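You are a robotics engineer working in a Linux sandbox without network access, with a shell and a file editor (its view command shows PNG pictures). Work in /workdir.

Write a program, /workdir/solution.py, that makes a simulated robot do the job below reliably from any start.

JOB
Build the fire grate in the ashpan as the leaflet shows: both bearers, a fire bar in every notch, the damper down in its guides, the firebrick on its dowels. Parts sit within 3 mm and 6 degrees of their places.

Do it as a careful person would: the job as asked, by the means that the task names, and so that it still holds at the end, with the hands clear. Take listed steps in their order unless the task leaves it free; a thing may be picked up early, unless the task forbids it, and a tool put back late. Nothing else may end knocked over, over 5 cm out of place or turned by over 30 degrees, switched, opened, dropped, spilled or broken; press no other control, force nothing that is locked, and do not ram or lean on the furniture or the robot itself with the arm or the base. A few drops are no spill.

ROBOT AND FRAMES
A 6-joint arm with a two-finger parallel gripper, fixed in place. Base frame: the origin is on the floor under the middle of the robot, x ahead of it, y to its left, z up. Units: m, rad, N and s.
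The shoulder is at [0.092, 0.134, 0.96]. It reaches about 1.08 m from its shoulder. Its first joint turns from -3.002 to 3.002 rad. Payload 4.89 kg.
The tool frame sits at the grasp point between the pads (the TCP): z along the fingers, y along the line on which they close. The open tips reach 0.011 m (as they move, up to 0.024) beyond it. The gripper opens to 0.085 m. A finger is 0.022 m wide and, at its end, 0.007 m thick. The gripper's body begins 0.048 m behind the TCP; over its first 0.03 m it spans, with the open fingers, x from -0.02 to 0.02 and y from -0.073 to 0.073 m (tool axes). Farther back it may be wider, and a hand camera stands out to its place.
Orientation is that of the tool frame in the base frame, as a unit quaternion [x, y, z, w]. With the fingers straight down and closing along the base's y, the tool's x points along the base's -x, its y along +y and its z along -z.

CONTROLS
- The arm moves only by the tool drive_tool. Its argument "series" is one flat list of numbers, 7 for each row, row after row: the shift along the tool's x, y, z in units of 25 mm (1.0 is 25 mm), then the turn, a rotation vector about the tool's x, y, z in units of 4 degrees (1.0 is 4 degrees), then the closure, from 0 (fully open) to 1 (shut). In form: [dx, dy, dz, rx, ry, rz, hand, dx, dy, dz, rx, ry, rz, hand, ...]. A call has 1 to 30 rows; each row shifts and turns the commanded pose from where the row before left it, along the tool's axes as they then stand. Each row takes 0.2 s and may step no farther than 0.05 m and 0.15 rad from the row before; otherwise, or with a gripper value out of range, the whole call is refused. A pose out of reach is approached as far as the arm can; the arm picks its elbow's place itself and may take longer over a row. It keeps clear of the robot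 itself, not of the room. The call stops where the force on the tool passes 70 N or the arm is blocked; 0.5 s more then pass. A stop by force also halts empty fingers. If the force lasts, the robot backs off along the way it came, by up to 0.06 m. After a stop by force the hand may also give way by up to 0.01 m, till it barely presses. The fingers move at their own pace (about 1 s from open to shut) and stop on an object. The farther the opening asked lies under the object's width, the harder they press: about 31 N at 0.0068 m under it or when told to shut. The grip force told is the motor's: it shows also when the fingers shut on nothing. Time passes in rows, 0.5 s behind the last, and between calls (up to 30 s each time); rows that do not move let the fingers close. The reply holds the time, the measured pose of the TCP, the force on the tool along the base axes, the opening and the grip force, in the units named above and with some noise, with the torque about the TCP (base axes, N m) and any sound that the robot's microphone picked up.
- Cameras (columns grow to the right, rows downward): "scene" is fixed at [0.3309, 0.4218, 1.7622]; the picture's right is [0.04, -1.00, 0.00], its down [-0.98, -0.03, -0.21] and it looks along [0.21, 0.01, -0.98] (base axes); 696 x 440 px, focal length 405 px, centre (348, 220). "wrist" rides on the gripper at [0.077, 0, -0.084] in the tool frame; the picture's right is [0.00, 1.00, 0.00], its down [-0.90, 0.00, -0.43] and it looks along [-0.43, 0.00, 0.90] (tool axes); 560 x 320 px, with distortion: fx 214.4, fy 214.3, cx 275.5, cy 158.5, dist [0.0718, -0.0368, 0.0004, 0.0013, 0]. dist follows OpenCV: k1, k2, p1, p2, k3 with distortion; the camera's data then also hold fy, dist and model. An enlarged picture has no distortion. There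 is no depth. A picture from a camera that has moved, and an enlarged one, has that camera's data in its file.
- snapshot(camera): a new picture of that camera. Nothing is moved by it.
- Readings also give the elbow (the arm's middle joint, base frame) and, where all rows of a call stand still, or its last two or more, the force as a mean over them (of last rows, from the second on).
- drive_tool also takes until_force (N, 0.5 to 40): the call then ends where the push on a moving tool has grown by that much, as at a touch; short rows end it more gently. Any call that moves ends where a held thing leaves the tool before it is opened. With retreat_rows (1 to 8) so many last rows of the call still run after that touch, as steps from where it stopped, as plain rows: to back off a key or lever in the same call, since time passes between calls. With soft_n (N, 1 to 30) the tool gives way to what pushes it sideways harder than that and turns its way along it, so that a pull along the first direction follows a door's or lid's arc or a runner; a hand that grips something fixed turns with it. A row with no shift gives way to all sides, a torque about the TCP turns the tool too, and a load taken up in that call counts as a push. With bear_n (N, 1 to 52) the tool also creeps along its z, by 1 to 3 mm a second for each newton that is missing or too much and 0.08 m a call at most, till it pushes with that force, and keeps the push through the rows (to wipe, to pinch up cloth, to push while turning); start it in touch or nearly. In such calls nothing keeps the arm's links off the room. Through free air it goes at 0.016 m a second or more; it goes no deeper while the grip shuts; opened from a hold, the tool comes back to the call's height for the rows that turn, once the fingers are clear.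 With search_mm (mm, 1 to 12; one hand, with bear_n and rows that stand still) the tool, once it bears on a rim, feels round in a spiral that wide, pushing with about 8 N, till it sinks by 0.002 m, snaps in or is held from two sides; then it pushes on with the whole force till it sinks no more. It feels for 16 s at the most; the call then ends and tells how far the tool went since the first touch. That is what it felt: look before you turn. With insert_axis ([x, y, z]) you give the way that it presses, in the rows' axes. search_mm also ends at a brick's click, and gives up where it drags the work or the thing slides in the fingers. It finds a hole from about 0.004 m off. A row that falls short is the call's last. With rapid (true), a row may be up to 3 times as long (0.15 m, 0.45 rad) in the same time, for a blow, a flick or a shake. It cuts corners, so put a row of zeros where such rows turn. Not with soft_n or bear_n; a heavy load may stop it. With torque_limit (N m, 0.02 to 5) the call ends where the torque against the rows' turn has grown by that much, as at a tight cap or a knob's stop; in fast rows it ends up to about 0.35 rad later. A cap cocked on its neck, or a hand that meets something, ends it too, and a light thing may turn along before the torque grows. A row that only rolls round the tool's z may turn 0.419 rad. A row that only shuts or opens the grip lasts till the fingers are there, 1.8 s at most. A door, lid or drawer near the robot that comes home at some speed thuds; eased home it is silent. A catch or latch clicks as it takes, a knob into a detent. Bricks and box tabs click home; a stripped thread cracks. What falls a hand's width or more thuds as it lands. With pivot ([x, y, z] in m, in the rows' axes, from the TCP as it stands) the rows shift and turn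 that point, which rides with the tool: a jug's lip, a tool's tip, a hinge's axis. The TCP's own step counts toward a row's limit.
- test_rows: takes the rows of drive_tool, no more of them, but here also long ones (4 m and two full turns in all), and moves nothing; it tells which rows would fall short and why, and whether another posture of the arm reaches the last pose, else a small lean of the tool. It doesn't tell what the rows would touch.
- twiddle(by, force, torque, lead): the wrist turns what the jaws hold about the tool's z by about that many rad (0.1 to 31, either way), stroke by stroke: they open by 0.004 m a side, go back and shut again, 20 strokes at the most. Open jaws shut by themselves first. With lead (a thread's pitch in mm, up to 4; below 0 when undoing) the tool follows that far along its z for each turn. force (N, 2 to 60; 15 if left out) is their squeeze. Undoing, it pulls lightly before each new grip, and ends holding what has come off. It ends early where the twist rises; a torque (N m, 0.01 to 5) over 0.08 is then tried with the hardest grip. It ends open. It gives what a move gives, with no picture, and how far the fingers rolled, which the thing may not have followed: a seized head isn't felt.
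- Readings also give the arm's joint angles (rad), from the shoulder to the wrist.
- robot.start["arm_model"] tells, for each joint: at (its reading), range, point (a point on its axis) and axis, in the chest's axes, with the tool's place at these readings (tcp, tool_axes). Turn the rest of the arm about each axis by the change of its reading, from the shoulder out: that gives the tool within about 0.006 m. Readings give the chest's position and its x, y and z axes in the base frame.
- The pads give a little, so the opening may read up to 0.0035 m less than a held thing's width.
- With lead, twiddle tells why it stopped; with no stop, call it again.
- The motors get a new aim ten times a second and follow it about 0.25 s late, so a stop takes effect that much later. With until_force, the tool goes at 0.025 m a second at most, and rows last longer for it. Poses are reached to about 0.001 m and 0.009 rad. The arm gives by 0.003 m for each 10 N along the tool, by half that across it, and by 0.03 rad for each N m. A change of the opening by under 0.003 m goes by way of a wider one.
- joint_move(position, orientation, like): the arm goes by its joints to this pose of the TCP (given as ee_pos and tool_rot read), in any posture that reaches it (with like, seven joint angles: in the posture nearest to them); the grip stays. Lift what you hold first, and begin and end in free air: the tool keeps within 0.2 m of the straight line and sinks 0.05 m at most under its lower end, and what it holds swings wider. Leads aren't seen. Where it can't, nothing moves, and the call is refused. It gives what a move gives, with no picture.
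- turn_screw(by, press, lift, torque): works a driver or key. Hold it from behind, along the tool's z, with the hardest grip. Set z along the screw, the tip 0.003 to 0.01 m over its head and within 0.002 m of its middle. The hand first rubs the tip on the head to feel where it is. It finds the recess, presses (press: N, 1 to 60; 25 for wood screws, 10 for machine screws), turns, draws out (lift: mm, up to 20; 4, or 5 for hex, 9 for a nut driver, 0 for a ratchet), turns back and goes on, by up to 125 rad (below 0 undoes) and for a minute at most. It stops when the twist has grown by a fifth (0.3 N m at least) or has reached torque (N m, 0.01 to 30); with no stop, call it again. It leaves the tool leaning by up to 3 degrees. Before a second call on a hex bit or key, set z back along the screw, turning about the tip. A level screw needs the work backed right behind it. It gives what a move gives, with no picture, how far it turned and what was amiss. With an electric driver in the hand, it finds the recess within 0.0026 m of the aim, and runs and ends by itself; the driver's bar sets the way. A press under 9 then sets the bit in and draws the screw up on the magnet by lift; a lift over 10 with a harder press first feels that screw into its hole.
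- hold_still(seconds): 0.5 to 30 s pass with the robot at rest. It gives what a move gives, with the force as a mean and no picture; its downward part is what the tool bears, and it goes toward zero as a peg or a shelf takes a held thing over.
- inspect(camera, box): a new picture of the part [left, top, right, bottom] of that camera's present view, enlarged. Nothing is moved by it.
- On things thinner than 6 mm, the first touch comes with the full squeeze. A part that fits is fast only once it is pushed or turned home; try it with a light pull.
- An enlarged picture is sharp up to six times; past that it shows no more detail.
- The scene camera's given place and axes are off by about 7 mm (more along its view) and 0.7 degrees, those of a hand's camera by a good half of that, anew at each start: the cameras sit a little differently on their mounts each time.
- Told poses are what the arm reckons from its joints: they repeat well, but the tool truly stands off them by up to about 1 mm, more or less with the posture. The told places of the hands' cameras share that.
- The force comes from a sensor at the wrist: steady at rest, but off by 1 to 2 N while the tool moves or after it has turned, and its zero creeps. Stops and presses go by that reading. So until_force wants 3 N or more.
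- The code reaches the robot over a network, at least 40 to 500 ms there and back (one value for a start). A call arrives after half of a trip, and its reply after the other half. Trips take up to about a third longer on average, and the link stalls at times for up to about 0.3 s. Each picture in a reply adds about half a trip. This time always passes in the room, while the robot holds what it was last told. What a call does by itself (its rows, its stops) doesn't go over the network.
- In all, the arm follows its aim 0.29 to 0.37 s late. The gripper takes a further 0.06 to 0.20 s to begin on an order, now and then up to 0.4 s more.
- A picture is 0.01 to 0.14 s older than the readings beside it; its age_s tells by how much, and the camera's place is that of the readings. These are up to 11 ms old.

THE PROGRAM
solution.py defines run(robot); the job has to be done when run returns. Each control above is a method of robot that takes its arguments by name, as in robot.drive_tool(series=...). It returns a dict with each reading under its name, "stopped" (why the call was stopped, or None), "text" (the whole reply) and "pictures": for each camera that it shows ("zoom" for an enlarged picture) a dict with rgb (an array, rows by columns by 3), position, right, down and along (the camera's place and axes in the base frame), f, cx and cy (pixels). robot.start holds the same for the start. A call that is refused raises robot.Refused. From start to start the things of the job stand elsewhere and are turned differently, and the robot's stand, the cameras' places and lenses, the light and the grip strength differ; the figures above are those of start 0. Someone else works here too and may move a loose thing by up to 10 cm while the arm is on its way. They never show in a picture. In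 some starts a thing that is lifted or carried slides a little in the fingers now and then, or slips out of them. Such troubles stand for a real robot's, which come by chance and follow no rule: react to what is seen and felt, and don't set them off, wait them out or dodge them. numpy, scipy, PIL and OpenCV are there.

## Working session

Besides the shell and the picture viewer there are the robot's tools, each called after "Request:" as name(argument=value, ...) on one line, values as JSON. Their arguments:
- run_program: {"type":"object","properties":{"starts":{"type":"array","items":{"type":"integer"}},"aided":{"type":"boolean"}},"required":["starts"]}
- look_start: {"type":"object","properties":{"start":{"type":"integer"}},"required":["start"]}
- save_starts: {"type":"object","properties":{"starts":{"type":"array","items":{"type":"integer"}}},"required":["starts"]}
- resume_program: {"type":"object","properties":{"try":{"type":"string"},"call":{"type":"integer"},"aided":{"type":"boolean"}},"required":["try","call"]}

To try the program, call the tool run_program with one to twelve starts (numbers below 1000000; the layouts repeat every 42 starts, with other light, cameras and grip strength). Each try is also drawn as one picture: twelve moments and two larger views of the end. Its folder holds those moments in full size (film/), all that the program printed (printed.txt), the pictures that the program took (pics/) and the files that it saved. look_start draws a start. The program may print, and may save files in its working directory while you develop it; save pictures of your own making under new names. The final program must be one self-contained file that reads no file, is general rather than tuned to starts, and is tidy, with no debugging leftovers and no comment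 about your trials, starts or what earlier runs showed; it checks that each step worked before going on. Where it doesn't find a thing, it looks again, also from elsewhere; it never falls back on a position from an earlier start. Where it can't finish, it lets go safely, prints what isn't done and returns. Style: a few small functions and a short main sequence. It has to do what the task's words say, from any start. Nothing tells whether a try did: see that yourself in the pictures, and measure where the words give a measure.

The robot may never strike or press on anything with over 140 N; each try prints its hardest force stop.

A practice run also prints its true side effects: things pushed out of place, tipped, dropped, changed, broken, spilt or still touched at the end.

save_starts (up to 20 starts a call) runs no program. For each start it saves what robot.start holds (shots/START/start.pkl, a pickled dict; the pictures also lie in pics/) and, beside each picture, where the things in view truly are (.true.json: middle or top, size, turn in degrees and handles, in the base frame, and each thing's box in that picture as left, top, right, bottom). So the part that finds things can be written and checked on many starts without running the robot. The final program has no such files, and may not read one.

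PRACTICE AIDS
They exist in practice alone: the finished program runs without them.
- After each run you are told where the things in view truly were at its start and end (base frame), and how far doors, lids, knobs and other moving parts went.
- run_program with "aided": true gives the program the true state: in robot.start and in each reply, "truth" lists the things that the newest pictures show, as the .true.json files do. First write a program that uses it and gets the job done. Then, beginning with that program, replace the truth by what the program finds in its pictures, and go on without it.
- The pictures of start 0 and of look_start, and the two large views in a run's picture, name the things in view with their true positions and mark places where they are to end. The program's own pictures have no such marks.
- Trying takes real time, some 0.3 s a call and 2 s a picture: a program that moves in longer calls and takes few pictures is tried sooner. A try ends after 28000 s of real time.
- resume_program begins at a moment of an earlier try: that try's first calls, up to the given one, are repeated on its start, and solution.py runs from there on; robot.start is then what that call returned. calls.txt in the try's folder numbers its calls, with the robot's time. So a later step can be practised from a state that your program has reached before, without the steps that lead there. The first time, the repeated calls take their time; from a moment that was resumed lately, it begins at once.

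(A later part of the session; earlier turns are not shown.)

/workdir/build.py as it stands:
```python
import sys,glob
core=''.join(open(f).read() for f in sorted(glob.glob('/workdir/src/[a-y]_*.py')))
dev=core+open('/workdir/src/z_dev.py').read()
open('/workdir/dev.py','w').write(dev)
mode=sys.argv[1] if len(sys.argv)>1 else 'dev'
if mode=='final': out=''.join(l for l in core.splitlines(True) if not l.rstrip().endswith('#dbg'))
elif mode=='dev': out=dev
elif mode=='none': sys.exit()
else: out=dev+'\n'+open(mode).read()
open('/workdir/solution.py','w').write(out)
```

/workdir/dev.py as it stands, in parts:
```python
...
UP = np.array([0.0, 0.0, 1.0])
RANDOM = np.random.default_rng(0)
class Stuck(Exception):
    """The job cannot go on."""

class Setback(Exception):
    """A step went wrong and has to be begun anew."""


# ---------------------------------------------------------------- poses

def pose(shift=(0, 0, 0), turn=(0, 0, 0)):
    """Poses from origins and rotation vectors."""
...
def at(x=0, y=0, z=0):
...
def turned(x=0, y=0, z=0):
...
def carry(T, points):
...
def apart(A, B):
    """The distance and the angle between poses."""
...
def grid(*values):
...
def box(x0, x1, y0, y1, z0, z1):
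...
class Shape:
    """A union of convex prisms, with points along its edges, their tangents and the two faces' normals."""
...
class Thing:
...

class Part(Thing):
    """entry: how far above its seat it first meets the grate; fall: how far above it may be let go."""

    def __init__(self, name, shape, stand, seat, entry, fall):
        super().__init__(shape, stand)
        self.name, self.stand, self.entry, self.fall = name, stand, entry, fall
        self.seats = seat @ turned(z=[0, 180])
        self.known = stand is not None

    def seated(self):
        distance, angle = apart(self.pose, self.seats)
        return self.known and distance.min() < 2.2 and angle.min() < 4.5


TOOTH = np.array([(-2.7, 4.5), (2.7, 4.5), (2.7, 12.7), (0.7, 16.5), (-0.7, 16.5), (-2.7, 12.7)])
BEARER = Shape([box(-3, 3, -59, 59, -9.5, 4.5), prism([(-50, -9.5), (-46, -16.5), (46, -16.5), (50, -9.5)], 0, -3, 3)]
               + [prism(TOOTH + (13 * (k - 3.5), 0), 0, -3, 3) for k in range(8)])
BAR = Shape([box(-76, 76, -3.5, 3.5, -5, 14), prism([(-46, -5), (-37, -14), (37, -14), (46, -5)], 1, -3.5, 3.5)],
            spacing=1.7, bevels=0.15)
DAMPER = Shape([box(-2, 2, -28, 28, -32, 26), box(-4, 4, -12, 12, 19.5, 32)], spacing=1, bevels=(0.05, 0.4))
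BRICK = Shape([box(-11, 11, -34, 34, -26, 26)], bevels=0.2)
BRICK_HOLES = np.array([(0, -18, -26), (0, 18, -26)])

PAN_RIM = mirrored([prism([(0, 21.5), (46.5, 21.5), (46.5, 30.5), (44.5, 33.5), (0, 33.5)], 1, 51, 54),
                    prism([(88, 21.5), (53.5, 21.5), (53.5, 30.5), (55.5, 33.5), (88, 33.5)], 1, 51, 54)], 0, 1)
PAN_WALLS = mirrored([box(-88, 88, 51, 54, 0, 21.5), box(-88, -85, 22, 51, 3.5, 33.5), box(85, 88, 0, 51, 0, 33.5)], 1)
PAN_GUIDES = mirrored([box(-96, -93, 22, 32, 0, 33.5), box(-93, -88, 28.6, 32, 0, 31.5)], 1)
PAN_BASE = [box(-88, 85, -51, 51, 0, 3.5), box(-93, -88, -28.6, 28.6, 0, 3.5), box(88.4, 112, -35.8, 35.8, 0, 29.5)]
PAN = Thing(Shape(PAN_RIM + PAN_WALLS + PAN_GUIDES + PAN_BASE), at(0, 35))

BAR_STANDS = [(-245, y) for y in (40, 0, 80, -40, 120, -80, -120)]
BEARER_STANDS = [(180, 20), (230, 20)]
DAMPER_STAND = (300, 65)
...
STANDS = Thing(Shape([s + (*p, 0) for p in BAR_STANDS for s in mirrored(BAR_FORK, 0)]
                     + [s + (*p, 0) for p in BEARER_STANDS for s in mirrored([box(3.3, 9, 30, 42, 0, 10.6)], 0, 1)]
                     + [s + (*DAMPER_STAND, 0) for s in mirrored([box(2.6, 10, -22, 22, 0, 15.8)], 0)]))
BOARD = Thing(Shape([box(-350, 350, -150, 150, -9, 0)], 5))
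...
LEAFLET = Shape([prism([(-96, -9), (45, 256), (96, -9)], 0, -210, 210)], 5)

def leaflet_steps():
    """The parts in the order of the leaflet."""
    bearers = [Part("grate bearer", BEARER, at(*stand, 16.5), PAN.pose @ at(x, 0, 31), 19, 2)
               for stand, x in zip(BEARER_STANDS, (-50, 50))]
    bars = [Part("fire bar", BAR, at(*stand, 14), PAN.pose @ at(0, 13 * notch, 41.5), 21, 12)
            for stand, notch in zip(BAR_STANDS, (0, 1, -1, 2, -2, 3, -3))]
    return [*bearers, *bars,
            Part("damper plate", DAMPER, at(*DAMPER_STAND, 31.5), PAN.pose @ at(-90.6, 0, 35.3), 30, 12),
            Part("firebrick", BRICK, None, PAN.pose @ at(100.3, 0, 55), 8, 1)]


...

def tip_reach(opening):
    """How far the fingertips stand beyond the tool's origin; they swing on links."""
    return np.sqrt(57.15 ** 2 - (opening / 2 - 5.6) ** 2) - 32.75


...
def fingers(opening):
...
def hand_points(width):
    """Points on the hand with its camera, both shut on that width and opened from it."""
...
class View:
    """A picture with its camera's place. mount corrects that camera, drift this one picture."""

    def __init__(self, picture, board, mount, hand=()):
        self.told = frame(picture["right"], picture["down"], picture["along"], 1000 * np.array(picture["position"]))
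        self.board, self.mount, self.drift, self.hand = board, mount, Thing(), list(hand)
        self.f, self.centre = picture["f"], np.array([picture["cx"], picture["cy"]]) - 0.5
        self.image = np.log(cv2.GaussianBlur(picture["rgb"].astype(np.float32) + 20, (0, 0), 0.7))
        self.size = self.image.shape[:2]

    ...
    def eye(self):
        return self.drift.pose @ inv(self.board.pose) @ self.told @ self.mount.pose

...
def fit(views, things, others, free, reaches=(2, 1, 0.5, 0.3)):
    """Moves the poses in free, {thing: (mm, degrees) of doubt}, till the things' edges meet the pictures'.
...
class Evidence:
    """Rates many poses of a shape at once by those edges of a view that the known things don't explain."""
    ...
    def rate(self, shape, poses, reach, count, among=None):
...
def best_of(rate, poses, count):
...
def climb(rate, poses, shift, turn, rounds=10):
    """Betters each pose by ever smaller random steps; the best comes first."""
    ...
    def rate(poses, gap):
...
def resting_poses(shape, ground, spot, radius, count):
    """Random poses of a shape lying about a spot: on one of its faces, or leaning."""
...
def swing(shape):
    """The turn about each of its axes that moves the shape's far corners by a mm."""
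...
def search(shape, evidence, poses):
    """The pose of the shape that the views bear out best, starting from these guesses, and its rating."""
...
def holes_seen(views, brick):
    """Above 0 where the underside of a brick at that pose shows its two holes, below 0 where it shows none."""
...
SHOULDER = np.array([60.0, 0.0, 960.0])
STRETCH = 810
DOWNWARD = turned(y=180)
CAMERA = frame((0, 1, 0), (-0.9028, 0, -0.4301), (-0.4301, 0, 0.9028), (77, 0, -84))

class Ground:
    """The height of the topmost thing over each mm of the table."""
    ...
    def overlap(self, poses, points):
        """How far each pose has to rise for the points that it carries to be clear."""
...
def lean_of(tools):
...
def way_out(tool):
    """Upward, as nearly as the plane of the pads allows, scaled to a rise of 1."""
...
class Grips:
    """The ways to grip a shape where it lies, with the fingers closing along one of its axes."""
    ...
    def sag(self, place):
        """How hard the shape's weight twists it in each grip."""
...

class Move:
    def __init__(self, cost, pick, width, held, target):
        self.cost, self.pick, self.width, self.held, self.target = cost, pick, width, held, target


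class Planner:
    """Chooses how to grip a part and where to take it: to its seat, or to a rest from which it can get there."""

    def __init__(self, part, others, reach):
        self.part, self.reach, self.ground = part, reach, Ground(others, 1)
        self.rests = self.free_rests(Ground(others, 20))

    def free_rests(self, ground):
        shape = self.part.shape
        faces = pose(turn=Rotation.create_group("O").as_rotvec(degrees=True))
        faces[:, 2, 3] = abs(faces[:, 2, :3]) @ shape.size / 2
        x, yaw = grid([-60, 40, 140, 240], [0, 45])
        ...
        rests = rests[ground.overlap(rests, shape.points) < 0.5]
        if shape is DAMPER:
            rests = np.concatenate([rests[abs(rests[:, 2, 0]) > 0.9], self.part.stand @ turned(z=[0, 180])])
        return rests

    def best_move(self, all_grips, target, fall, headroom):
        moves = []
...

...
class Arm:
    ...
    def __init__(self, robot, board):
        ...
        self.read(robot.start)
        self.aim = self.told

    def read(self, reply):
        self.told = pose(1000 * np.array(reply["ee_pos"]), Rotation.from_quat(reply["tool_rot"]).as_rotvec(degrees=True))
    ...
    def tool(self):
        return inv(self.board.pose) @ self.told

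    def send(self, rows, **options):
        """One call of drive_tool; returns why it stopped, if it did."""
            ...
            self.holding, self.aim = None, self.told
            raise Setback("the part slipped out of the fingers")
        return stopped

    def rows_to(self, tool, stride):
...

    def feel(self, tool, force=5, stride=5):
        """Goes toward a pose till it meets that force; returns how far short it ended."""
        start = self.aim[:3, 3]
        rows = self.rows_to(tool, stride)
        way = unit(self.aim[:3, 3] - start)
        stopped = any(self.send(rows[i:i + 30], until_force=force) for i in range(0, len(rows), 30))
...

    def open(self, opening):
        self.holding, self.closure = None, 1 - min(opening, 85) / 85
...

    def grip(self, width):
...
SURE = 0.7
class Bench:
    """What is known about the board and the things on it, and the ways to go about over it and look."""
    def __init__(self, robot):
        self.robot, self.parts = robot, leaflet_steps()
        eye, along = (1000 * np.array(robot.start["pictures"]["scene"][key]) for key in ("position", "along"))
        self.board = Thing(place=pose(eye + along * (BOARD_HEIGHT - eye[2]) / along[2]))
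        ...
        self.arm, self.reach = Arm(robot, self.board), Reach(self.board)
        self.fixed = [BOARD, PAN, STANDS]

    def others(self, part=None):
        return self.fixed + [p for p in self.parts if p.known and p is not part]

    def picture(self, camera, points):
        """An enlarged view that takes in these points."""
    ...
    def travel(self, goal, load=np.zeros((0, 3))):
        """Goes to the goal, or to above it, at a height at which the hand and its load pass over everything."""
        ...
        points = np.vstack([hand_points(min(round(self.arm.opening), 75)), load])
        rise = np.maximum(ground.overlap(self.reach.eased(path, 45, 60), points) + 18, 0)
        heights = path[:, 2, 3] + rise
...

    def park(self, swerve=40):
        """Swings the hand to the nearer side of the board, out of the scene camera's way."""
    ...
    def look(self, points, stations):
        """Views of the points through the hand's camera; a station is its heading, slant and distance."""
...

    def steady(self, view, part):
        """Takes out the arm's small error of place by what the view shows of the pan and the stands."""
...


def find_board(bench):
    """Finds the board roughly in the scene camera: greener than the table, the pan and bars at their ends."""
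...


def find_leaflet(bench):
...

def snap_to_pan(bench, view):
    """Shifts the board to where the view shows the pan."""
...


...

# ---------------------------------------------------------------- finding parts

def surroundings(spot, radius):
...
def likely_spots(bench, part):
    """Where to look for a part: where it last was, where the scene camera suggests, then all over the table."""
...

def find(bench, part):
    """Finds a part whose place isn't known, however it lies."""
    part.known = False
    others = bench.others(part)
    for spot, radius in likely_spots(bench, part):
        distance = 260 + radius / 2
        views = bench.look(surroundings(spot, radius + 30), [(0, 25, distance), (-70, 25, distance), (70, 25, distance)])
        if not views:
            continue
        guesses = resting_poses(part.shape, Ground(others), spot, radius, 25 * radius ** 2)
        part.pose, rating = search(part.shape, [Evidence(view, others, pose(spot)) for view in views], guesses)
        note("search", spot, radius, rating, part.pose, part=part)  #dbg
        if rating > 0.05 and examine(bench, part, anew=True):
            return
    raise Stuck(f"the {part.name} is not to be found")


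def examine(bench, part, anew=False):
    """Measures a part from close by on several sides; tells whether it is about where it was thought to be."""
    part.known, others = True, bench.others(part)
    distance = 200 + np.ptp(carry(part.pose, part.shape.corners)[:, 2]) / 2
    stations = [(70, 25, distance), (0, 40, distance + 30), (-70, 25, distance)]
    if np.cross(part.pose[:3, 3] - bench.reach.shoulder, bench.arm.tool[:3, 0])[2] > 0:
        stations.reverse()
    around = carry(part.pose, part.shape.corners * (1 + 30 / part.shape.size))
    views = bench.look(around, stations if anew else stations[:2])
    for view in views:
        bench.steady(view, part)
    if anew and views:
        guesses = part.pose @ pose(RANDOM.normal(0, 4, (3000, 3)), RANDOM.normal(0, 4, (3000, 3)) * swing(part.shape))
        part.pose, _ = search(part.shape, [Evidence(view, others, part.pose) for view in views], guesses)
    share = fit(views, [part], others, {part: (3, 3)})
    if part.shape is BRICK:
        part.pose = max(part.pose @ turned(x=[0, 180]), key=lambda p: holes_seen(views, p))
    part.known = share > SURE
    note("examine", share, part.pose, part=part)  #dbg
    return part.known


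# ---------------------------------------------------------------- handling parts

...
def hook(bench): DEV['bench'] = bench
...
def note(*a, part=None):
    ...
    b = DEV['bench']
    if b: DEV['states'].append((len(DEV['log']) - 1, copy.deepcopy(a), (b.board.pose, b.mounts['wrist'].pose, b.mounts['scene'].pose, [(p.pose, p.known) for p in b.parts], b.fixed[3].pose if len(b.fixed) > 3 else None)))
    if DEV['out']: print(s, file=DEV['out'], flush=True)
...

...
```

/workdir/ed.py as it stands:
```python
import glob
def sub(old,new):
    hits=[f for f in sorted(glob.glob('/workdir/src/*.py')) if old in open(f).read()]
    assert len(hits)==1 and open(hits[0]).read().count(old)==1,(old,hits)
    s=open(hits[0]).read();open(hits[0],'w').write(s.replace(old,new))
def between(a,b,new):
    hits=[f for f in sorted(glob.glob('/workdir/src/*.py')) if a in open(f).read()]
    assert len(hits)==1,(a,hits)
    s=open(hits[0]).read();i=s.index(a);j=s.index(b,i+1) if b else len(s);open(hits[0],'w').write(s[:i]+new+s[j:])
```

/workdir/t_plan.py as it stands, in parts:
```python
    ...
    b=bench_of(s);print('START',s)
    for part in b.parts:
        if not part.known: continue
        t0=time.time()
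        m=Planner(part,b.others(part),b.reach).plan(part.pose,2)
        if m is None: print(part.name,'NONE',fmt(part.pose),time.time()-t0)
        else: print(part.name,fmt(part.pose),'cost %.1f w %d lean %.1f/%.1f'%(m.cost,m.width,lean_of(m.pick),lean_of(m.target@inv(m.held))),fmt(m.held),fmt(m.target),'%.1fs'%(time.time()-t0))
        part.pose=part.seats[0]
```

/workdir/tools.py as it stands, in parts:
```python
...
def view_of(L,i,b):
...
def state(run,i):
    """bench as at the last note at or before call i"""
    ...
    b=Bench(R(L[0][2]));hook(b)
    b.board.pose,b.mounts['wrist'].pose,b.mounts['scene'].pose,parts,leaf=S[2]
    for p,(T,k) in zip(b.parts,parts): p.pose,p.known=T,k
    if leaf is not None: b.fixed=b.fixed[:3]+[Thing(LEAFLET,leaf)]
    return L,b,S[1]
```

```bash
cd /workdir && cat > e1.py <<'E'
from ed import *
between('class Part(Thing):','TOOTH =','''class Part(Thing):
    """A loose part. While it isn't known, its pose only tells where to look first."""

    def __init__(self, shape, place=None):
        super().__init__(shape, place)
        self.name, self.known = NAMES[shape], place is not None


class Seat:
    """A part's place in the pan. snag: the least height over it at which the part can hang; fall: the most
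    from which it may be let go."""

    def __init__(self, shape, pan, place, snag, fall):
        self.shape, self.pan, self.place, self.snag, self.fall = shape, pan, place, snag, fall

    @property
    def poses(self):
        return self.pan.pose @ self.place @ turned(z=[0, 180])

    def holds(self, part):
        distance, angle = apart(part.pose, self.poses)
        return part.known and part.shape is self.shape and distance.min() < 2.2 and angle.min() < 4.5


''')
sub("PAN = Thing(Shape(PAN_RIM + PAN_WALLS + PAN_GUIDES + PAN_BASE), at(0, 35))","PAN = Shape(PAN_RIM + PAN_WALLS + PAN_GUIDES + PAN_BASE)")
between('\n\ndef leaflet_steps():','def tip_reach','''NAMES = {BEARER: "grate bearer", BAR: "fire bar", DAMPER: "damper plate", BRICK: "firebrick"}
PLAY = 10


def kit():
    """The parts as they stand in their holders; the brick has none."""
    return [*(Part(BEARER, at(*stand, 16.5)) for stand in BEARER_STANDS),
            *(Part(BAR, at(*stand, 14)) for stand in BAR_STANDS), Part(DAMPER, at(*DAMPER_STAND, 31.5)), Part(BRICK)]


def leaflet_steps(pan):
    return [*(Seat(BEARER, pan, at(x, 0, 31.2), snag=8, fall=2) for x in (-50, 50)),
            *(Seat(BAR, pan, at(0, 13 * notch, 41.6), snag=9, fall=12) for notch in (0, 1, -1, 2, -2, 3, -3)),
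            Seat(DAMPER, pan, at(-90.6, 0, 35.3), snag=18, fall=12), Seat(BRICK, pan, at(100.3, 0, 55), snag=3, fall=1)]


''')
sub("self.part.stand @ turned(z=[0, 180])","at(*DAMPER_STAND, 31.5) @ turned(z=[0, 180])")
between('class Move:','    def free_rests','''class Move:
    """Gripping a part with the tool at pick, so that it sits at held in the hand, and taking it to target."""

    def __init__(self, cost, pick, width, held, target, seat):
        self.cost, self.pick, self.width, self.held, self.target, self.seat = cost, pick, width, held, target, seat


class Planner:
    """Chooses how to grip a shape and where to take it: to its seat, or to a rest from which it can get there."""

    def __init__(self, shape, others, reach):
        self.shape, self.reach, self.ground = shape, reach, Ground(others, 1)
        self.rests = self.free_rests(Ground(others, 20))

''')
sub("        shape = self.part.shape\n","        shape = self.shape\n")
between('    def best_move(',None,'''    def grips(self, place):
        return [Grips(self.shape, place, axis, side, self.reach, self.ground) for axis in range(3) for side in (1, -1)
                if self.shape.size[axis] < 75 and abs(place[2, axis]) < 0.8]

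    def best_move(self, all_grips, target, seat=None):
        fall, headroom = (seat.fall, seat.snag + HOVER + 3) if seat else (0.5, HOVER + 3)
        moves = []
        for grips in all_grips:
            tools = target @ inv(grips.held)
            cost = grips.cost + grips.sag(target) + self.reach.cost(tools, self.ground, headroom)
            able = np.flatnonzero(np.isfinite(cost))
            short = np.maximum(self.ground.overlap(tools[able], hand_points(grips.width)) + 1, 0)
            cost[able] += np.where(short <= fall, 0.1 * short, np.inf)
            if np.isfinite(cost).any():
                k = cost.argmin()
                moves.append(Move(cost[k], grips.picks[k], grips.width, grips.held[k], target, seat))
        return sorted(moves, key=lambda m: m.cost)[:1]

    def set_aside(self, grips):
        """The moves to a rest, the most useful first."""
        moves = [m for rest in self.rests for m in self.best_move(grips, rest)]
        return sorted(moves, key=lambda m: m.cost + 20 * self.moves_left(m.target))

    def plan(self, place, seat, rests_allowed=2):
        """The first move on the way from that place to the seat, or None."""
        grips = self.grips(place)
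        direct = [m for target in seat.poses for m in self.best_move(grips, target, seat)]
        if direct or not rests_allowed:
            return min(direct, key=lambda m: m.cost, default=None)
        return next((m for m in self.set_aside(grips)[:6] if self.plan(m.target, seat, rests_allowed - 1)), None)

    def moves_left(self, rest):
        """A rough count: the hand turns a part by a quarter at a time, and only about an axis that it spans."""
        if abs(rest[2, 2]) > 0.9:
            return 1 if rest[2, 2] > 0 else 3
        return 2 if self.shape.size[abs(rest[2, :2]).argmin()] < 75 else 3
''')
sub("STRETCH = 810\n","STRETCH = 810\nHOVER = 16\n")
sub('''    def feel(self, tool, force=5, stride=5):
        """Goes toward a pose till it meets that force; returns how far short it ended."""
        start = self.aim[:3, 3]
        rows = self.rows_to(tool, stride)
''','''    def feel(self, *tools, force=5, stride=5):
        """Goes through these poses till it meets that force; returns how far short of the last it ended."""
        start = self.aim[:3, 3]
        rows = [row for tool in tools for row in self.rows_to(tool, stride)]
''')
sub('''    def open(self, opening):''','''    def grope(self):
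        """Bears down lightly and feels round for a hole; tells whether the part ended in one."""
        stopped = self.send([(0,) * 6] * 2, bear_n=6, search_mm=3, insert_axis=(-self.tool[2, :3]).tolist())
        self.aim, self.astray = self.told, not stopped
        return "it sank" in stopped

    def withdraw(self, height):
        """Rises along the pads. A search that ran out leaves the commanded pose unknown until the hand is free."""
        self.send(self.rows_to(pose(height * way_out(self.tool)) @ self.tool, 10) + [(0,) * 6])
        if self.astray or apart(self.aim, self.told)[0] > 4:
            self.aim, self.astray = self.told, False

    def open(self, opening):''')
sub("        self.aim = self.told\n\n    def read","        self.aim, self.astray = self.told, False\n\n    def read")

sub('''        self.robot, self.parts = robot, leaflet_steps()
''','''        self.robot, self.parts, self.pan = robot, kit(), Thing(PAN, at(0, 35))
        self.seats, self.brick = leaflet_steps(self.pan), self.parts[-1]
''')
sub("        self.fixed = [BOARD, PAN, STANDS]\n","        self.fixed = [BOARD, STANDS]\n")
sub('''        return self.fixed + [p for p in self.parts if p.known and p is not part]
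''','''        return [*self.fixed, self.pan] + [p for p in self.parts if p.known and p is not part]

    def seated(self):
        return [part for part in self.parts if any(seat.holds(part) for seat in self.seats)]

    def empty_seats(self):
        return [seat for seat in self.seats if not any(map(seat.holds, self.parts))]
''')
sub("points) + 18, 0)","points) + 22, 0)")
between('    def steady(self','def find_board','''    def follow_pan(self, views, hiding=(), radius=0):
        """Measures the pan, which is loose, and moves its parts along; tells whether the views show it."""
        seated, pan = self.seated(), Thing(PAN, self.pan.pose)
        if radius:
            pan.pose = spot_pan(views[0], pan.pose, radius, 30)
        share = fit(views, [pan], [*hiding, *(p for p in self.parts if p.known)], {pan: ((2, 2, 0.3), (0, 0, 1))})
        note("pan", share, pan.pose)  #dbg
        if share > SURE:
            for thing in (*seated, self.pan):
                thing.pose = pan.pose @ inv(self.pan.pose) @ thing.pose
        return share > SURE

    def confirm(self, views, part, doubt=(2, 0.2)):
        """Measures a part in these views; it stays known only if it is where it was thought to be."""
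        expected = part.pose
        share = fit(views, [part], self.others(part), {part: doubt})
        part.known = share > SURE and apart(part.pose, expected)[0] < 4
        note("confirm", part.name, len(views), share, part.pose, part=part)  #dbg
        return part.known


''')
between('def snap_to_pan','# ---------------------------------------------------------------- finding parts','''def spot_pan(view, place, radius, turn):
    """Where the view shows the pan, within that distance and turn of a place."""
    evidence = Evidence(view, [], place)
    x, y, z, yaw = grid(*[np.arange(-radius, radius + 1, 4)] * 2, [-10, 0, 10], np.arange(-turn, turn + 1, 3))
    poses = best_of(lambda p: evidence.rate(PAN, p, 4, 300), place @ at(x, y, z) @ turned(z=yaw), 30)
    return climb(lambda p: evidence.rate(PAN, p, 2, 600), poses, 3, (0, 0, 1.5))[0]


def survey(bench):
    """Finds the board, the pan and the leaflet, and measures how the two cameras sit on their mounts."""
    for mount in bench.mounts.values():
        mount.pose = at()
    bench.park()
    find_board(bench)
    bench.fixed = [BOARD, STANDS, find_leaflet(bench)]
    pan, scene = bench.pan, bench.picture("scene", box(-330, 320, -140, 140, 0, 30))
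    pan.pose, eye = spot_pan(scene, at(0, 35), 120, 30), scene.eye
    pan.pose[2, 3] = 0
    for view in bench.look(carry(pan.pose, box(-150, 170, -100, 100, 0, 30)), [(0, 25, 300)]):
        bench.board.pose = bench.board.pose @ spot_pan(view, pan.pose, 44, 0) @ inv(pan.pose)
    scene.mount.pose = inv(scene.told) @ bench.board.pose @ eye
    stations = [(-80, 25, 250), (0, 50, 300), (0, 25, 190), (0, 25, 340), (80, 25, 250)]
    views = [scene, *bench.look(carry(pan.pose, box(-110, 125, -65, 65, 0, 35)), stations)]
    free = {bench.board: (10, (0.02, 0.02, 2)), pan: ((3, 3, 0), (0, 0, 1)),
            bench.mounts["wrist"]: (4, 0.5), scene.mount: (15, 1)}
    things = [thing for thing in bench.others() if thing.shape is not LEAFLET]
    share = fit(views, things, [], free, (8, 6, 4, 3, 2, 1.5, 1, 0.7, 0.5, 0.5))
    note("survey", share, bench.board.pose, pan.pose, bench.mounts["wrist"].pose, scene.mount.pose)  #dbg
    if share < SURE:
        raise Setback("the pictures of the board do not agree")


''')
sub('''            pan.pose = spot_pan(views[0], pan.pose, radius, 30)
''','''            pan.pose = spot_pan(views[0], pan.pose, radius, 30)
            pan.pose[2, 3] = 0
''')
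between('def find(bench, part):',None,'''def find(bench, part):
    """Finds a part whose place isn't known, however it lies, and checks on the parts beside it."""
    others = bench.others(part)
    for spot, radius in likely_spots(bench, part):
        stations = [(heading, 25, 260 + radius / 2) for heading in (0, -70, 70)]
        views = bench.look(surroundings(spot, radius + 30), stations)
        if not views:
            continue
        guesses = resting_poses(part.shape, Ground(others), spot, radius, 25 * radius ** 2)
        part.pose, rating = search(part.shape, [Evidence(view, others, pose(spot)) for view in views], guesses)
        note("search", part.name, spot, radius, rating, part.pose, part=part)  #dbg
        if rating > 0.05 and examine(bench, part):
            for other in bench.parts:
                if other.known and other is not part and norm((other.pose[:3, 3] - spot)[:2]) < radius:
                    bench.confirm(views, other, (0.2, 0.1))
            return
    raise Stuck(f"the {part.name} is not to be found")


def close_views(bench, part, count):
    """Views of a part from close by, on up to three sides."""
    part.known = True
    distance = 200 + np.ptp(carry(part.pose, part.shape.corners)[:, 2]) / 2
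    stations = [(70, 25, distance), (0, 40, distance + 30), (-70, 25, distance)]
    if np.cross(part.pose[:3, 3] - bench.reach.shoulder, bench.arm.tool[:3, 0])[2] > 0:
        stations.reverse()
    return bench.look(carry(part.pose, part.shape.corners * (1 + 30 / part.shape.size)), stations[:count])


def examine(bench, part):
    """Measures a part that was found roughly; tells whether it is really there."""
    views, others = close_views(bench, part, 3), bench.others(part)
    if views:
        guesses = part.pose @ pose(RANDOM.normal(0, 4, (3000, 3)), RANDOM.normal(0, 4, (3000, 3)) * swing(part.shape))
        part.pose, rating = search(part.shape, [Evidence(view, others, part.pose) for view in views], guesses)
        note("examine", part.name, len(views), rating, part.pose, part=part)  #dbg
    if part.shape is BRICK:
        part.pose = max(part.pose @ turned(x=[0, 180]), key=lambda p: holes_seen(views, p))
    return bench.confirm(views, part, (3, 1))


# ---------------------------------------------------------------- handling parts

def squared(held):
    """How a part sits in the hand once the pads have pressed it flat between them."""
    across = held[:3, abs(held[1, :3]).argmax()]
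    held = pose(15 * UP, np.degrees(np.cross(across * np.sign(across[1]), (0, 1, 0)))) @ at(z=-15) @ held
    return at(y=-held[1, 3]) @ held


def pick(bench, part, move):
    """Takes the part up, after a last look that it still lies there."""
    arm, out, expected, upright = bench.arm, way_out(move.pick), part.pose, abs(part.pose[2, :3])
    bench.travel(pose(35 * out) @ move.pick)
    view = bench.picture("wrist", carry(part.pose, part.shape.corners))
    if not bench.confirm([view], part, (1 - 0.95 * upright, 0.02 + 0.3 * upright)):
        raise Setback(f"the {part.name} has moved")
    tool = part.pose @ inv(expected) @ move.pick
    arm.open(move.width + PLAY)
    if arm.feel(pose(25 * out) @ tool, tool, force=6) > 2.5:
        part.known = False
        raise Setback("something is in the fingers' way")
    part.known = False
    arm.grip(move.width)
    move.held = squared(inv(arm.tool) @ part.pose)
    arm.withdraw(25)


def bring_over(bench, part, move):
    """Carries the part over its target; a seat is aimed at anew by a look at the pan from there."""
    load = carry(move.held, part.shape.points[::5])
    bench.travel(move.target @ inv(move.held), load)
    if move.seat:
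        in_pan, held = inv(bench.pan.pose) @ move.target, [Thing(part.shape, bench.arm.tool @ move.held)]
        seen = bench.follow_pan([bench.picture("wrist", carry(bench.pan.pose, PAN.corners))], held)
        if not seen and not bench.follow_pan([bench.picture("wrist", BOARD.shape.corners)], held, radius=120):
            raise Setback("the ashpan is not to be seen")
        move.target = bench.pan.pose @ in_pan
        if not seen:
            bench.travel(move.target @ inv(move.held), load)


def lower(bench, part, move):
    """Lowers the part by feel, and lets go of it once it is down."""
    arm, goal = bench.arm, move.target @ inv(move.held)
    stop = max(Ground(bench.others(part), 1).overlap(goal[None], hand_points(move.width))[0] + 0.7, -2)
    snag, force = (move.seat.snag, 7) if move.seat else (0, 3)
    height = stop + arm.feel(at(z=snag + HOVER) @ goal, at(z=stop) @ goal, force=force, stride=3.5)
    note("lowered", stop, height, (inv(goal) @ arm.tool))  #dbg
    if move.seat and height > max(snag, stop + 2):
        caught = arm.grope()
        offset = (arm.tool - goal)[:3, 3]
        note("groped", caught, offset)  #dbg
        if norm(offset[:2]) > 3.5 or not (caught or offset[2] < snag):
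            raise Setback(f"the {part.name} does not go down")
    part.pose = move.target
    arm.open(move.width + PLAY - 3)
    arm.withdraw(25)


def transfer(bench, part, move):
    """Makes a move and looks at the outcome. A part still in the hand after a setback goes back where it was."""
    note("PLAN", part.name, move.cost, move.width, lean_of(move.pick), lean_of(move.target @ inv(move.held)), move.held, move.target)  #dbg
    try:
        pick(bench, part, move)
        bring_over(bench, part, move)
        lower(bench, part, move)
    except Dropped:
        part.pose = bench.arm.tool
        raise
    except Setback:
        bench.arm.withdraw(30)
        if bench.arm.holding:
            move.target, move.seat = part.pose, None
            bring_over(bench, part, move)
            lower(bench, part, move)
        raise
    views = close_views(bench, part, 2)
    if move.seat:
        bench.follow_pan(views)
    bench.confirm(views, part)


def next_move(bench, seat):
    """A part and its move that bring the seat nearer to being filled; the brick gives way if need be."""
    loose = [part for part in bench.parts if part not in bench.seated()]
    for part in loose:
        if part.shape is seat.shape:
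            move = Planner(part.shape, bench.others(part), bench.reach).plan(part.pose, seat)
            if move:
                return part, move
    raise Stuck(f"the {NAMES[seat.shape]} lies where the hand cannot take it")


def check_grate(bench):
    """Looks the finished grate over from three sides."""
    stations = [(heading, 30, 240) for heading in (-80, 0, 80)]
    views = bench.look(carry(bench.pan.pose, box(-100, 115, -60, 60, 0, 80)), stations)
    bench.follow_pan(views)
    for part in bench.parts:
        bench.confirm(views, part)


def build(bench):
    """Works toward the leaflet's first unfinished step, again and again, till the grate is seen to be whole."""
    surveyed = False
    for _ in range(45):
        try:
            if not surveyed:
                survey(bench)
                surveyed = True
            while lost := [part for part in bench.parts if not part.known]:
                find(bench, lost[0])
            if bench.empty_seats():
                transfer(bench, *next_move(bench, bench.empty_seats()[0]))
            else:
                check_grate(bench)
                if not bench.empty_seats():
                    return
        except Setback as setback:
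            print(f"Setback: {setback}.")
            note("SETBACK", str(setback))  #dbg
    raise Stuck("too many setbacks")


def run(robot):
    bench = Bench(robot)
    hook(bench)  #dbg
    try:
        build(bench)
    except (Stuck, robot.Refused) as trouble:
        print(f"Stopped: {trouble}.")
        note("STUCK", str(trouble))  #dbg
    bench.park()
    missing = [NAMES[seat.shape] for seat in bench.empty_seats()]
    print("Not in place: " + ", ".join(missing) if missing else "The fire grate is built.")
''')
sub('''class Setback(Exception):
    """A step went wrong and has to be begun anew."""
''','''class Setback(Exception):
    """A step went wrong and has to be begun anew."""


class Dropped(Setback):
    """The part has left the fingers."""
''')
sub('raise Setback("the part slipped out of the fingers")','raise Dropped("the part slipped out of the fingers")')
sub('''"""A picture with its camera's place. mount corrects that camera, drift this one picture."""''','''"""A picture with its camera's told place, which mount corrects."""''')
sub("self.board, self.mount, self.drift, self.hand = board, mount, Thing(), list(hand)","self.board, self.mount, self.hand = board, mount, hand")
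sub("return self.drift.pose @ inv(self.board.pose)","return inv(self.board.pose)")
sub("b.fixed[3].pose if len(b.fixed) > 3 else None)","b.fixed[2].pose if len(b.fixed) > 2 else None, b.pan.pose)")
E
python3 e1.py; python3 build.py dev; python3 - <<'E'
s=open('/workdir/tools.py').read()
s=s.replace("parts,leaf=S[2]","parts,leaf=S[2][:5]\n    if len(S[2])>5: b.pan.pose=S[2][5]").replace("b.fixed[:3]","b.fixed[:2]")
open('/workdir/tools.py','w').write(s)
s=open('/workdir/t_plan.py').read()
s=s.replace("for part in b.parts:","for part,seat in zip(b.parts,b.seats):").replace("Planner(part,b.others(part),b.reach).plan(part.pose,2)","Planner(part.shape,b.others(part),b.reach).plan(part.pose,seat)").replace("part.seats[0]","seat.poses[0]")
open('/workdir/t_plan.py','w').write(s)
E
cat > t.py <<'E'
from tools import *
import glob
# null test of the seat check and pan following
for run in ('013_start0','013_start1','013_start20','013_start24'):
    S=pickle.load(open(f'runs/{run}/states.pkl','rb'));name=''
    out=[]
    for n,a,st in S:
        if a[0]=='PLAN': name=a[1];first=True
        if a[0]=='slide' and first:
            first=False;L,b,_=state(run,n);v=view_of(L,n,b);sh={v:k for k,v in NAMES.items()}[name];print(name,end=' ');b.follow_pan([v],[Thing(sh,v.tool@a[4])])
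        if a[0]=='examine' and name and a[2][2,3]>30:
            L,b,_=state(run,n);p=min(b.parts,key=lambda p:apart(p.pose,a[2])[0]);vs=[view_of(L,i,b) for i in (n,n-2)];T=p.pose;r=[]
            for off in (at(),at(z=-11),at(z=-6),at(x=8),at(y=6)):
                p.pose=off@T;s=fit(vs,[p],b.others(p),{p:(2,.2)});r.append('%.2f/%.1f'%(s,apart(p.pose,off@T)[0]))
            p.pose=T;e=b.empty_seats()
            if e: q=Part(e[0].shape,e[0].poses[0]);s=fit(vs,[q],b.others(q),{q:(2,.2)});r.append('next %.2f/%.1f'%(s,apart(q.pose,e[0].poses[0])[0]))
            out.append(name+' '+' '.join(r))
    print('\n'.join(out))
E
python3 t.py
```

```text
grate bearer [0/0 #-1] pan 0.849 <0.1 35.0 0.5|0.0 0.0 0.0>
grate bearer [1/0 #-1] pan 0.855 <-0.1 35.1 0.3|0.0 0.0 0.0>
fire bar [2/0 #-1] pan 0.844 <-0.2 35.2 0.6|0.0 0.0 0.0>
fire bar [3/0 #-1] pan 0.852 <-0.2 35.1 0.6|0.0 0.0 0.0>
fire bar [4/0 #-1] pan 0.818 <-0.2 35.2 0.6|0.0 0.0 0.0>
fire bar [5/0 #-1] pan 0.857 <-0.0 35.0 0.6|0.0 0.0 0.1>
fire bar [6/0 #-1] pan 0.827 <-0.3 35.1 0.6|0.0 0.0 0.0>
fire bar [7/0 #-1] pan 0.788 <-0.3 34.9 0.5|0.0 0.0 0.0>
fire bar [8/0 #-1] pan 0.910 <-0.3 34.7 0.1|0.0 0.0 -0.1>
damper plate [9/0 #-1] pan 0.905 <-0.1 35.3 -0.0|0.0 0.0 0.2>
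firebrick [11/0 #-1] pan 0.888 <-0.2 35.0 0.1|0.0 0.0 0.0>
firebrick [13/0 #-1] pan 0.940 <0.1 34.9 0.1|0.0 0.0 0.0>
grate bearer 0.90/0.4 0.51/1.3 0.49/0.3 0.45/2.3 0.58/1.4 next 0.19/0.8
grate bearer 0.93/0.3 0.39/2.5 0.47/0.2 0.47/2.1 0.58/1.7 next 0.29/3.2
fire bar 0.99/0.4 0.70/2.4 0.70/3.1 0.87/0.7 0.55/1.5 next 0.30/2.3
fire bar 0.98/0.3 0.98/2.5 0.98/3.0 0.90/1.4 0.57/0.8 next 0.36/2.4
fire bar 0.98/0.4 0.71/2.0 0.70/3.5 0.87/0.3 0.87/1.4 next 0.45/2.1
fire bar 0.99/0.3 0.96/2.5 0.96/2.9 0.90/0.4 0.52/0.8 next 0.26/3.6
fire bar 0.97/0.4 0.71/2.4 0.72/2.8 0.90/2.3 0.89/0.7 next 0.54/1.1
fire bar 0.99/0.2 0.98/2.1 0.98/3.4 0.88/1.3 0.49/0.6 next 0.77/1.5
fire bar 0.97/0.2 0.79/2.2 0.79/3.2 0.87/0.4 0.88/0.6 next 0.27/3.8
damper plate 0.77/0.3 0.50/1.3 0.58/1.3 0.39/0.7 0.50/0.5 next 0.00/0.0
firebrick 0.93/0.9 0.93/11.8 0.93/6.8 0.25/4.7 0.92/6.4 next 0.93/8.0
firebrick 0.94/0.6 0.93/11.5 0.93/6.5 0.24/0.7 0.53/0.6
grate bearer [14/0 #-1] pan 0.919 <0.0 35.0 0.2|0.0 0.0 0.0>
grate bearer [15/0 #-1] pan 0.890 <-0.3 34.7 0.0|0.0 0.0 0.0>
fire bar [16/0 #-1] pan 0.830 <-0.2 35.1 0.3|0.0 0.0 0.1>
fire bar [17/0 #-1] pan 0.878 <-0.3 35.1 0.3|0.0 0.0 0.0>
fire bar [18/0 #-1] pan 0.833 <-0.2 34.9 0.1|0.0 0.0 0.1>
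fire bar [19/0 #-1] pan 0.875 <-0.4 35.2 0.4|0.0 0.0 0.0>
fire bar [20/0 #-1] pan 0.845 <-0.1 35.1 0.2|0.0 0.0 0.0>
fire bar [21/0 #-1] pan 0.793 <-0.2 34.8 0.3|0.0 0.0 -0.1>
fire bar [22/0 #-1] pan 0.840 <0.1 35.2 0.2|0.0 0.0 0.1>
damper plate [23/0 #-1] pan 0.804 <-0.9 37.2 0.0|0.0 0.0 1.5>
firebrick [24/0 #-1] pan 1.000 <-0.1 35.5 -0.0|0.0 0.0 -0.2>
grate bearer 0.94/0.2 0.51/1.4 0.87/5.7 0.45/1.9 0.57/1.3 next 0.19/0.7
grate bearer 0.94/0.4 0.43/1.9 0.46/0.9 0.43/2.3 0.58/2.5 next 0.22/3.8
fire bar 0.93/0.3 0.57/2.2 0.72/2.1 0.82/0.9 0.53/1.7 next 0.51/4.6
fire bar 0.99/0.5 0.82/2.0 0.98/2.9 0.91/0.3 0.58/0.7 next 0.37/2.7
fire bar 0.98/0.0 0.69/2.7 0.70/2.8 0.88/0.3 0.90/1.1 next 0.39/0.5
fire bar 0.99/0.3 0.84/2.1 0.97/2.7 0.90/0.5 0.52/0.8 next 0.28/2.4
fire bar 0.99/0.7 0.61/1.2 0.71/1.9 0.89/0.7 0.89/0.8 next 0.55/3.2
fire bar 0.99/0.3 0.98/5.6 0.97/2.4 0.89/0.4 0.56/0.7 next 0.63/1.5
fire bar 0.98/0.1 0.78/2.6 0.81/2.7 0.86/0.8 0.91/0.9 next 0.27/2.8
damper plate 0.84/0.5 0.54/1.7 0.61/1.3 0.35/0.9 0.56/0.6 next 0.00/0.0
firebrick 0.93/0.6 0.93/11.5 0.93/6.5 0.21/1.6 0.68/4.3
grate bearer [25/0 #-1] pan 0.832 <-0.1 34.9 0.4|0.0 0.0 0.1>
grate bearer [26/0 #-1] pan 0.857 <-0.1 34.9 0.6|0.0 0.0 0.0>
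fire bar [27/0 #-1] pan 0.798 <-0.3 34.9 0.6|0.0 0.0 0.1>
fire bar [28/0 #-1] pan 0.807 <-0.3 35.1 0.5|0.0 0.0 0.2>
fire bar [29/0 #-1] pan 0.793 <-0.3 35.0 0.5|0.0 0.0 0.1>
fire bar [30/0 #-1] pan 0.739 <-0.4 35.0 0.4|0.0 0.0 0.1>
fire bar [31/0 #-1] pan 0.691 <-0.3 35.0 0.4|0.0 0.0 0.1>
fire bar [32/0 #-1] pan 0.734 <-0.3 34.4 0.1|0.0 0.0 -0.1>
fire bar [33/0 #-1] pan 0.716 <-0.2 34.5 0.1|0.0 0.0 -0.0>
damper plate [34/0 #-1] pan 0.943 <-0.1 35.3 0.0|0.0 0.0 0.2>
firebrick [35/0 #-1] pan 0.948 <-0.1 35.1 -0.2|0.0 0.0 0.1>
firebrick [35/0 #-1] pan 0.000 <0.0 35.0 0.0|0.0 0.0 0.0>
firebrick [35/0 #-1] pan 0.918 <0.1 34.7 0.3|0.0 0.0 0.1>
grate bearer 0.89/0.2 0.45/1.2 0.50/0.1 0.50/2.1 0.58/1.2 next 0.30/0.5
grate bearer 0.90/0.2 0.43/2.9 0.48/0.7 0.48/2.3 0.59/2.5 next 0.32/2.4
fire bar 0.97/0.2 0.75/2.6 0.75/2.7 0.88/1.2 0.67/1.1 next 0.51/4.2
fire bar 0.99/0.3 0.98/2.7 0.98/2.8 0.93/1.3 0.66/0.9 next 0.41/1.3
fire bar 0.98/0.4 0.76/2.6 0.75/2.6 0.88/1.9 0.88/1.0 next 0.53/0.6
fire bar 0.97/0.1 0.98/2.8 0.97/2.8 0.89/1.3 0.56/0.8 next 0.38/1.5
fire bar 0.96/0.3 0.73/2.7 0.74/2.5 0.85/1.0 0.88/0.6 next 0.60/2.2
fire bar 0.99/0.6 0.97/2.9 0.97/2.6 0.89/1.2 0.65/0.7 next 0.78/1.2
fire bar 0.97/0.2 0.82/2.6 0.82/2.7 0.87/0.6 0.90/0.7 next 0.37/5.0
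damper plate 0.75/0.2 0.56/1.9 0.59/1.8 0.55/1.2 0.48/0.9 next 0.00/0.0
firebrick 0.97/0.5 0.96/11.2 0.97/6.3 0.22/1.6 0.50/0.8
grate bearer [36/0 #-1] pan 0.865 <-0.1 34.9 0.3|0.0 0.0 0.0>
grate bearer [37/0 #-1] pan 0.883 <-0.1 35.3 0.2|0.0 0.0 0.0>
fire bar [38/0 #-1] pan 0.891 <-0.0 35.2 0.3|0.0 0.0 0.0>
fire bar [39/0 #-1] pan 0.865 <-0.2 34.9 0.3|0.0 0.0 0.1>
fire bar [40/0 #-1] pan 0.884 <-0.1 35.1 0.3|0.0 0.0 0.0>
fire bar [41/0 #-1] pan 0.901 <-0.0 35.1 0.5|0.0 0.0 0.1>
fire bar [43/0 #-1] pan 0.854 <0.1 34.9 0.3|0.0 0.0 -0.0>
fire bar [44/0 #-1] pan 0.871 <-0.1 35.0 0.3|0.0 0.0 0.0>
fire bar [45/0 #-1] pan 0.919 <0.1 34.6 0.1|0.0 0.0 -0.1>
damper plate [46/0 #-1] pan 0.771 <-0.8 36.3 0.0|0.0 0.0 1.2>
firebrick [46/0 #-1] pan 0.949 <0.3 35.1 0.2|0.0 0.0 0.1>
grate bearer 0.91/0.2 0.48/1.3 0.49/0.3 0.49/2.2 0.59/1.5 next 0.31/0.4
grate bearer 0.92/0.5 0.45/1.8 0.48/0.5 0.51/2.4 0.59/2.3 next 0.34/1.7
fire bar 0.93/0.0 0.77/2.3 0.75/2.9 0.86/0.1 0.65/2.3 next 0.58/5.7
fire bar 1.00/0.2 0.92/1.7 0.99/2.9 0.91/0.2 0.67/0.9 next 0.44/1.0
fire bar 0.97/0.4 0.74/2.4 0.74/2.8 0.87/1.0 0.88/0.4 next 0.58/1.5
fire bar 0.99/0.5 0.88/1.5 0.98/2.9 0.88/0.5 0.57/0.9 next 0.40/1.5
fire bar 0.98/0.1 0.74/2.0 0.74/3.4 0.87/1.3 0.90/0.7 next 0.60/4.5
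fire bar 0.99/0.5 0.89/1.5 0.99/2.5 0.89/0.7 0.55/1.0 next 0.70/1.9
fire bar 0.97/0.4 0.84/2.6 0.84/2.6 0.89/1.7 0.89/0.5 next 0.34/1.5
damper plate 0.84/0.4 0.61/0.2 0.63/0.9 0.55/0.7 0.53/0.7 next 0.00/0.0
firebrick 0.97/0.7 0.95/11.4 0.96/6.5 0.23/1.5 0.52/0.8
```

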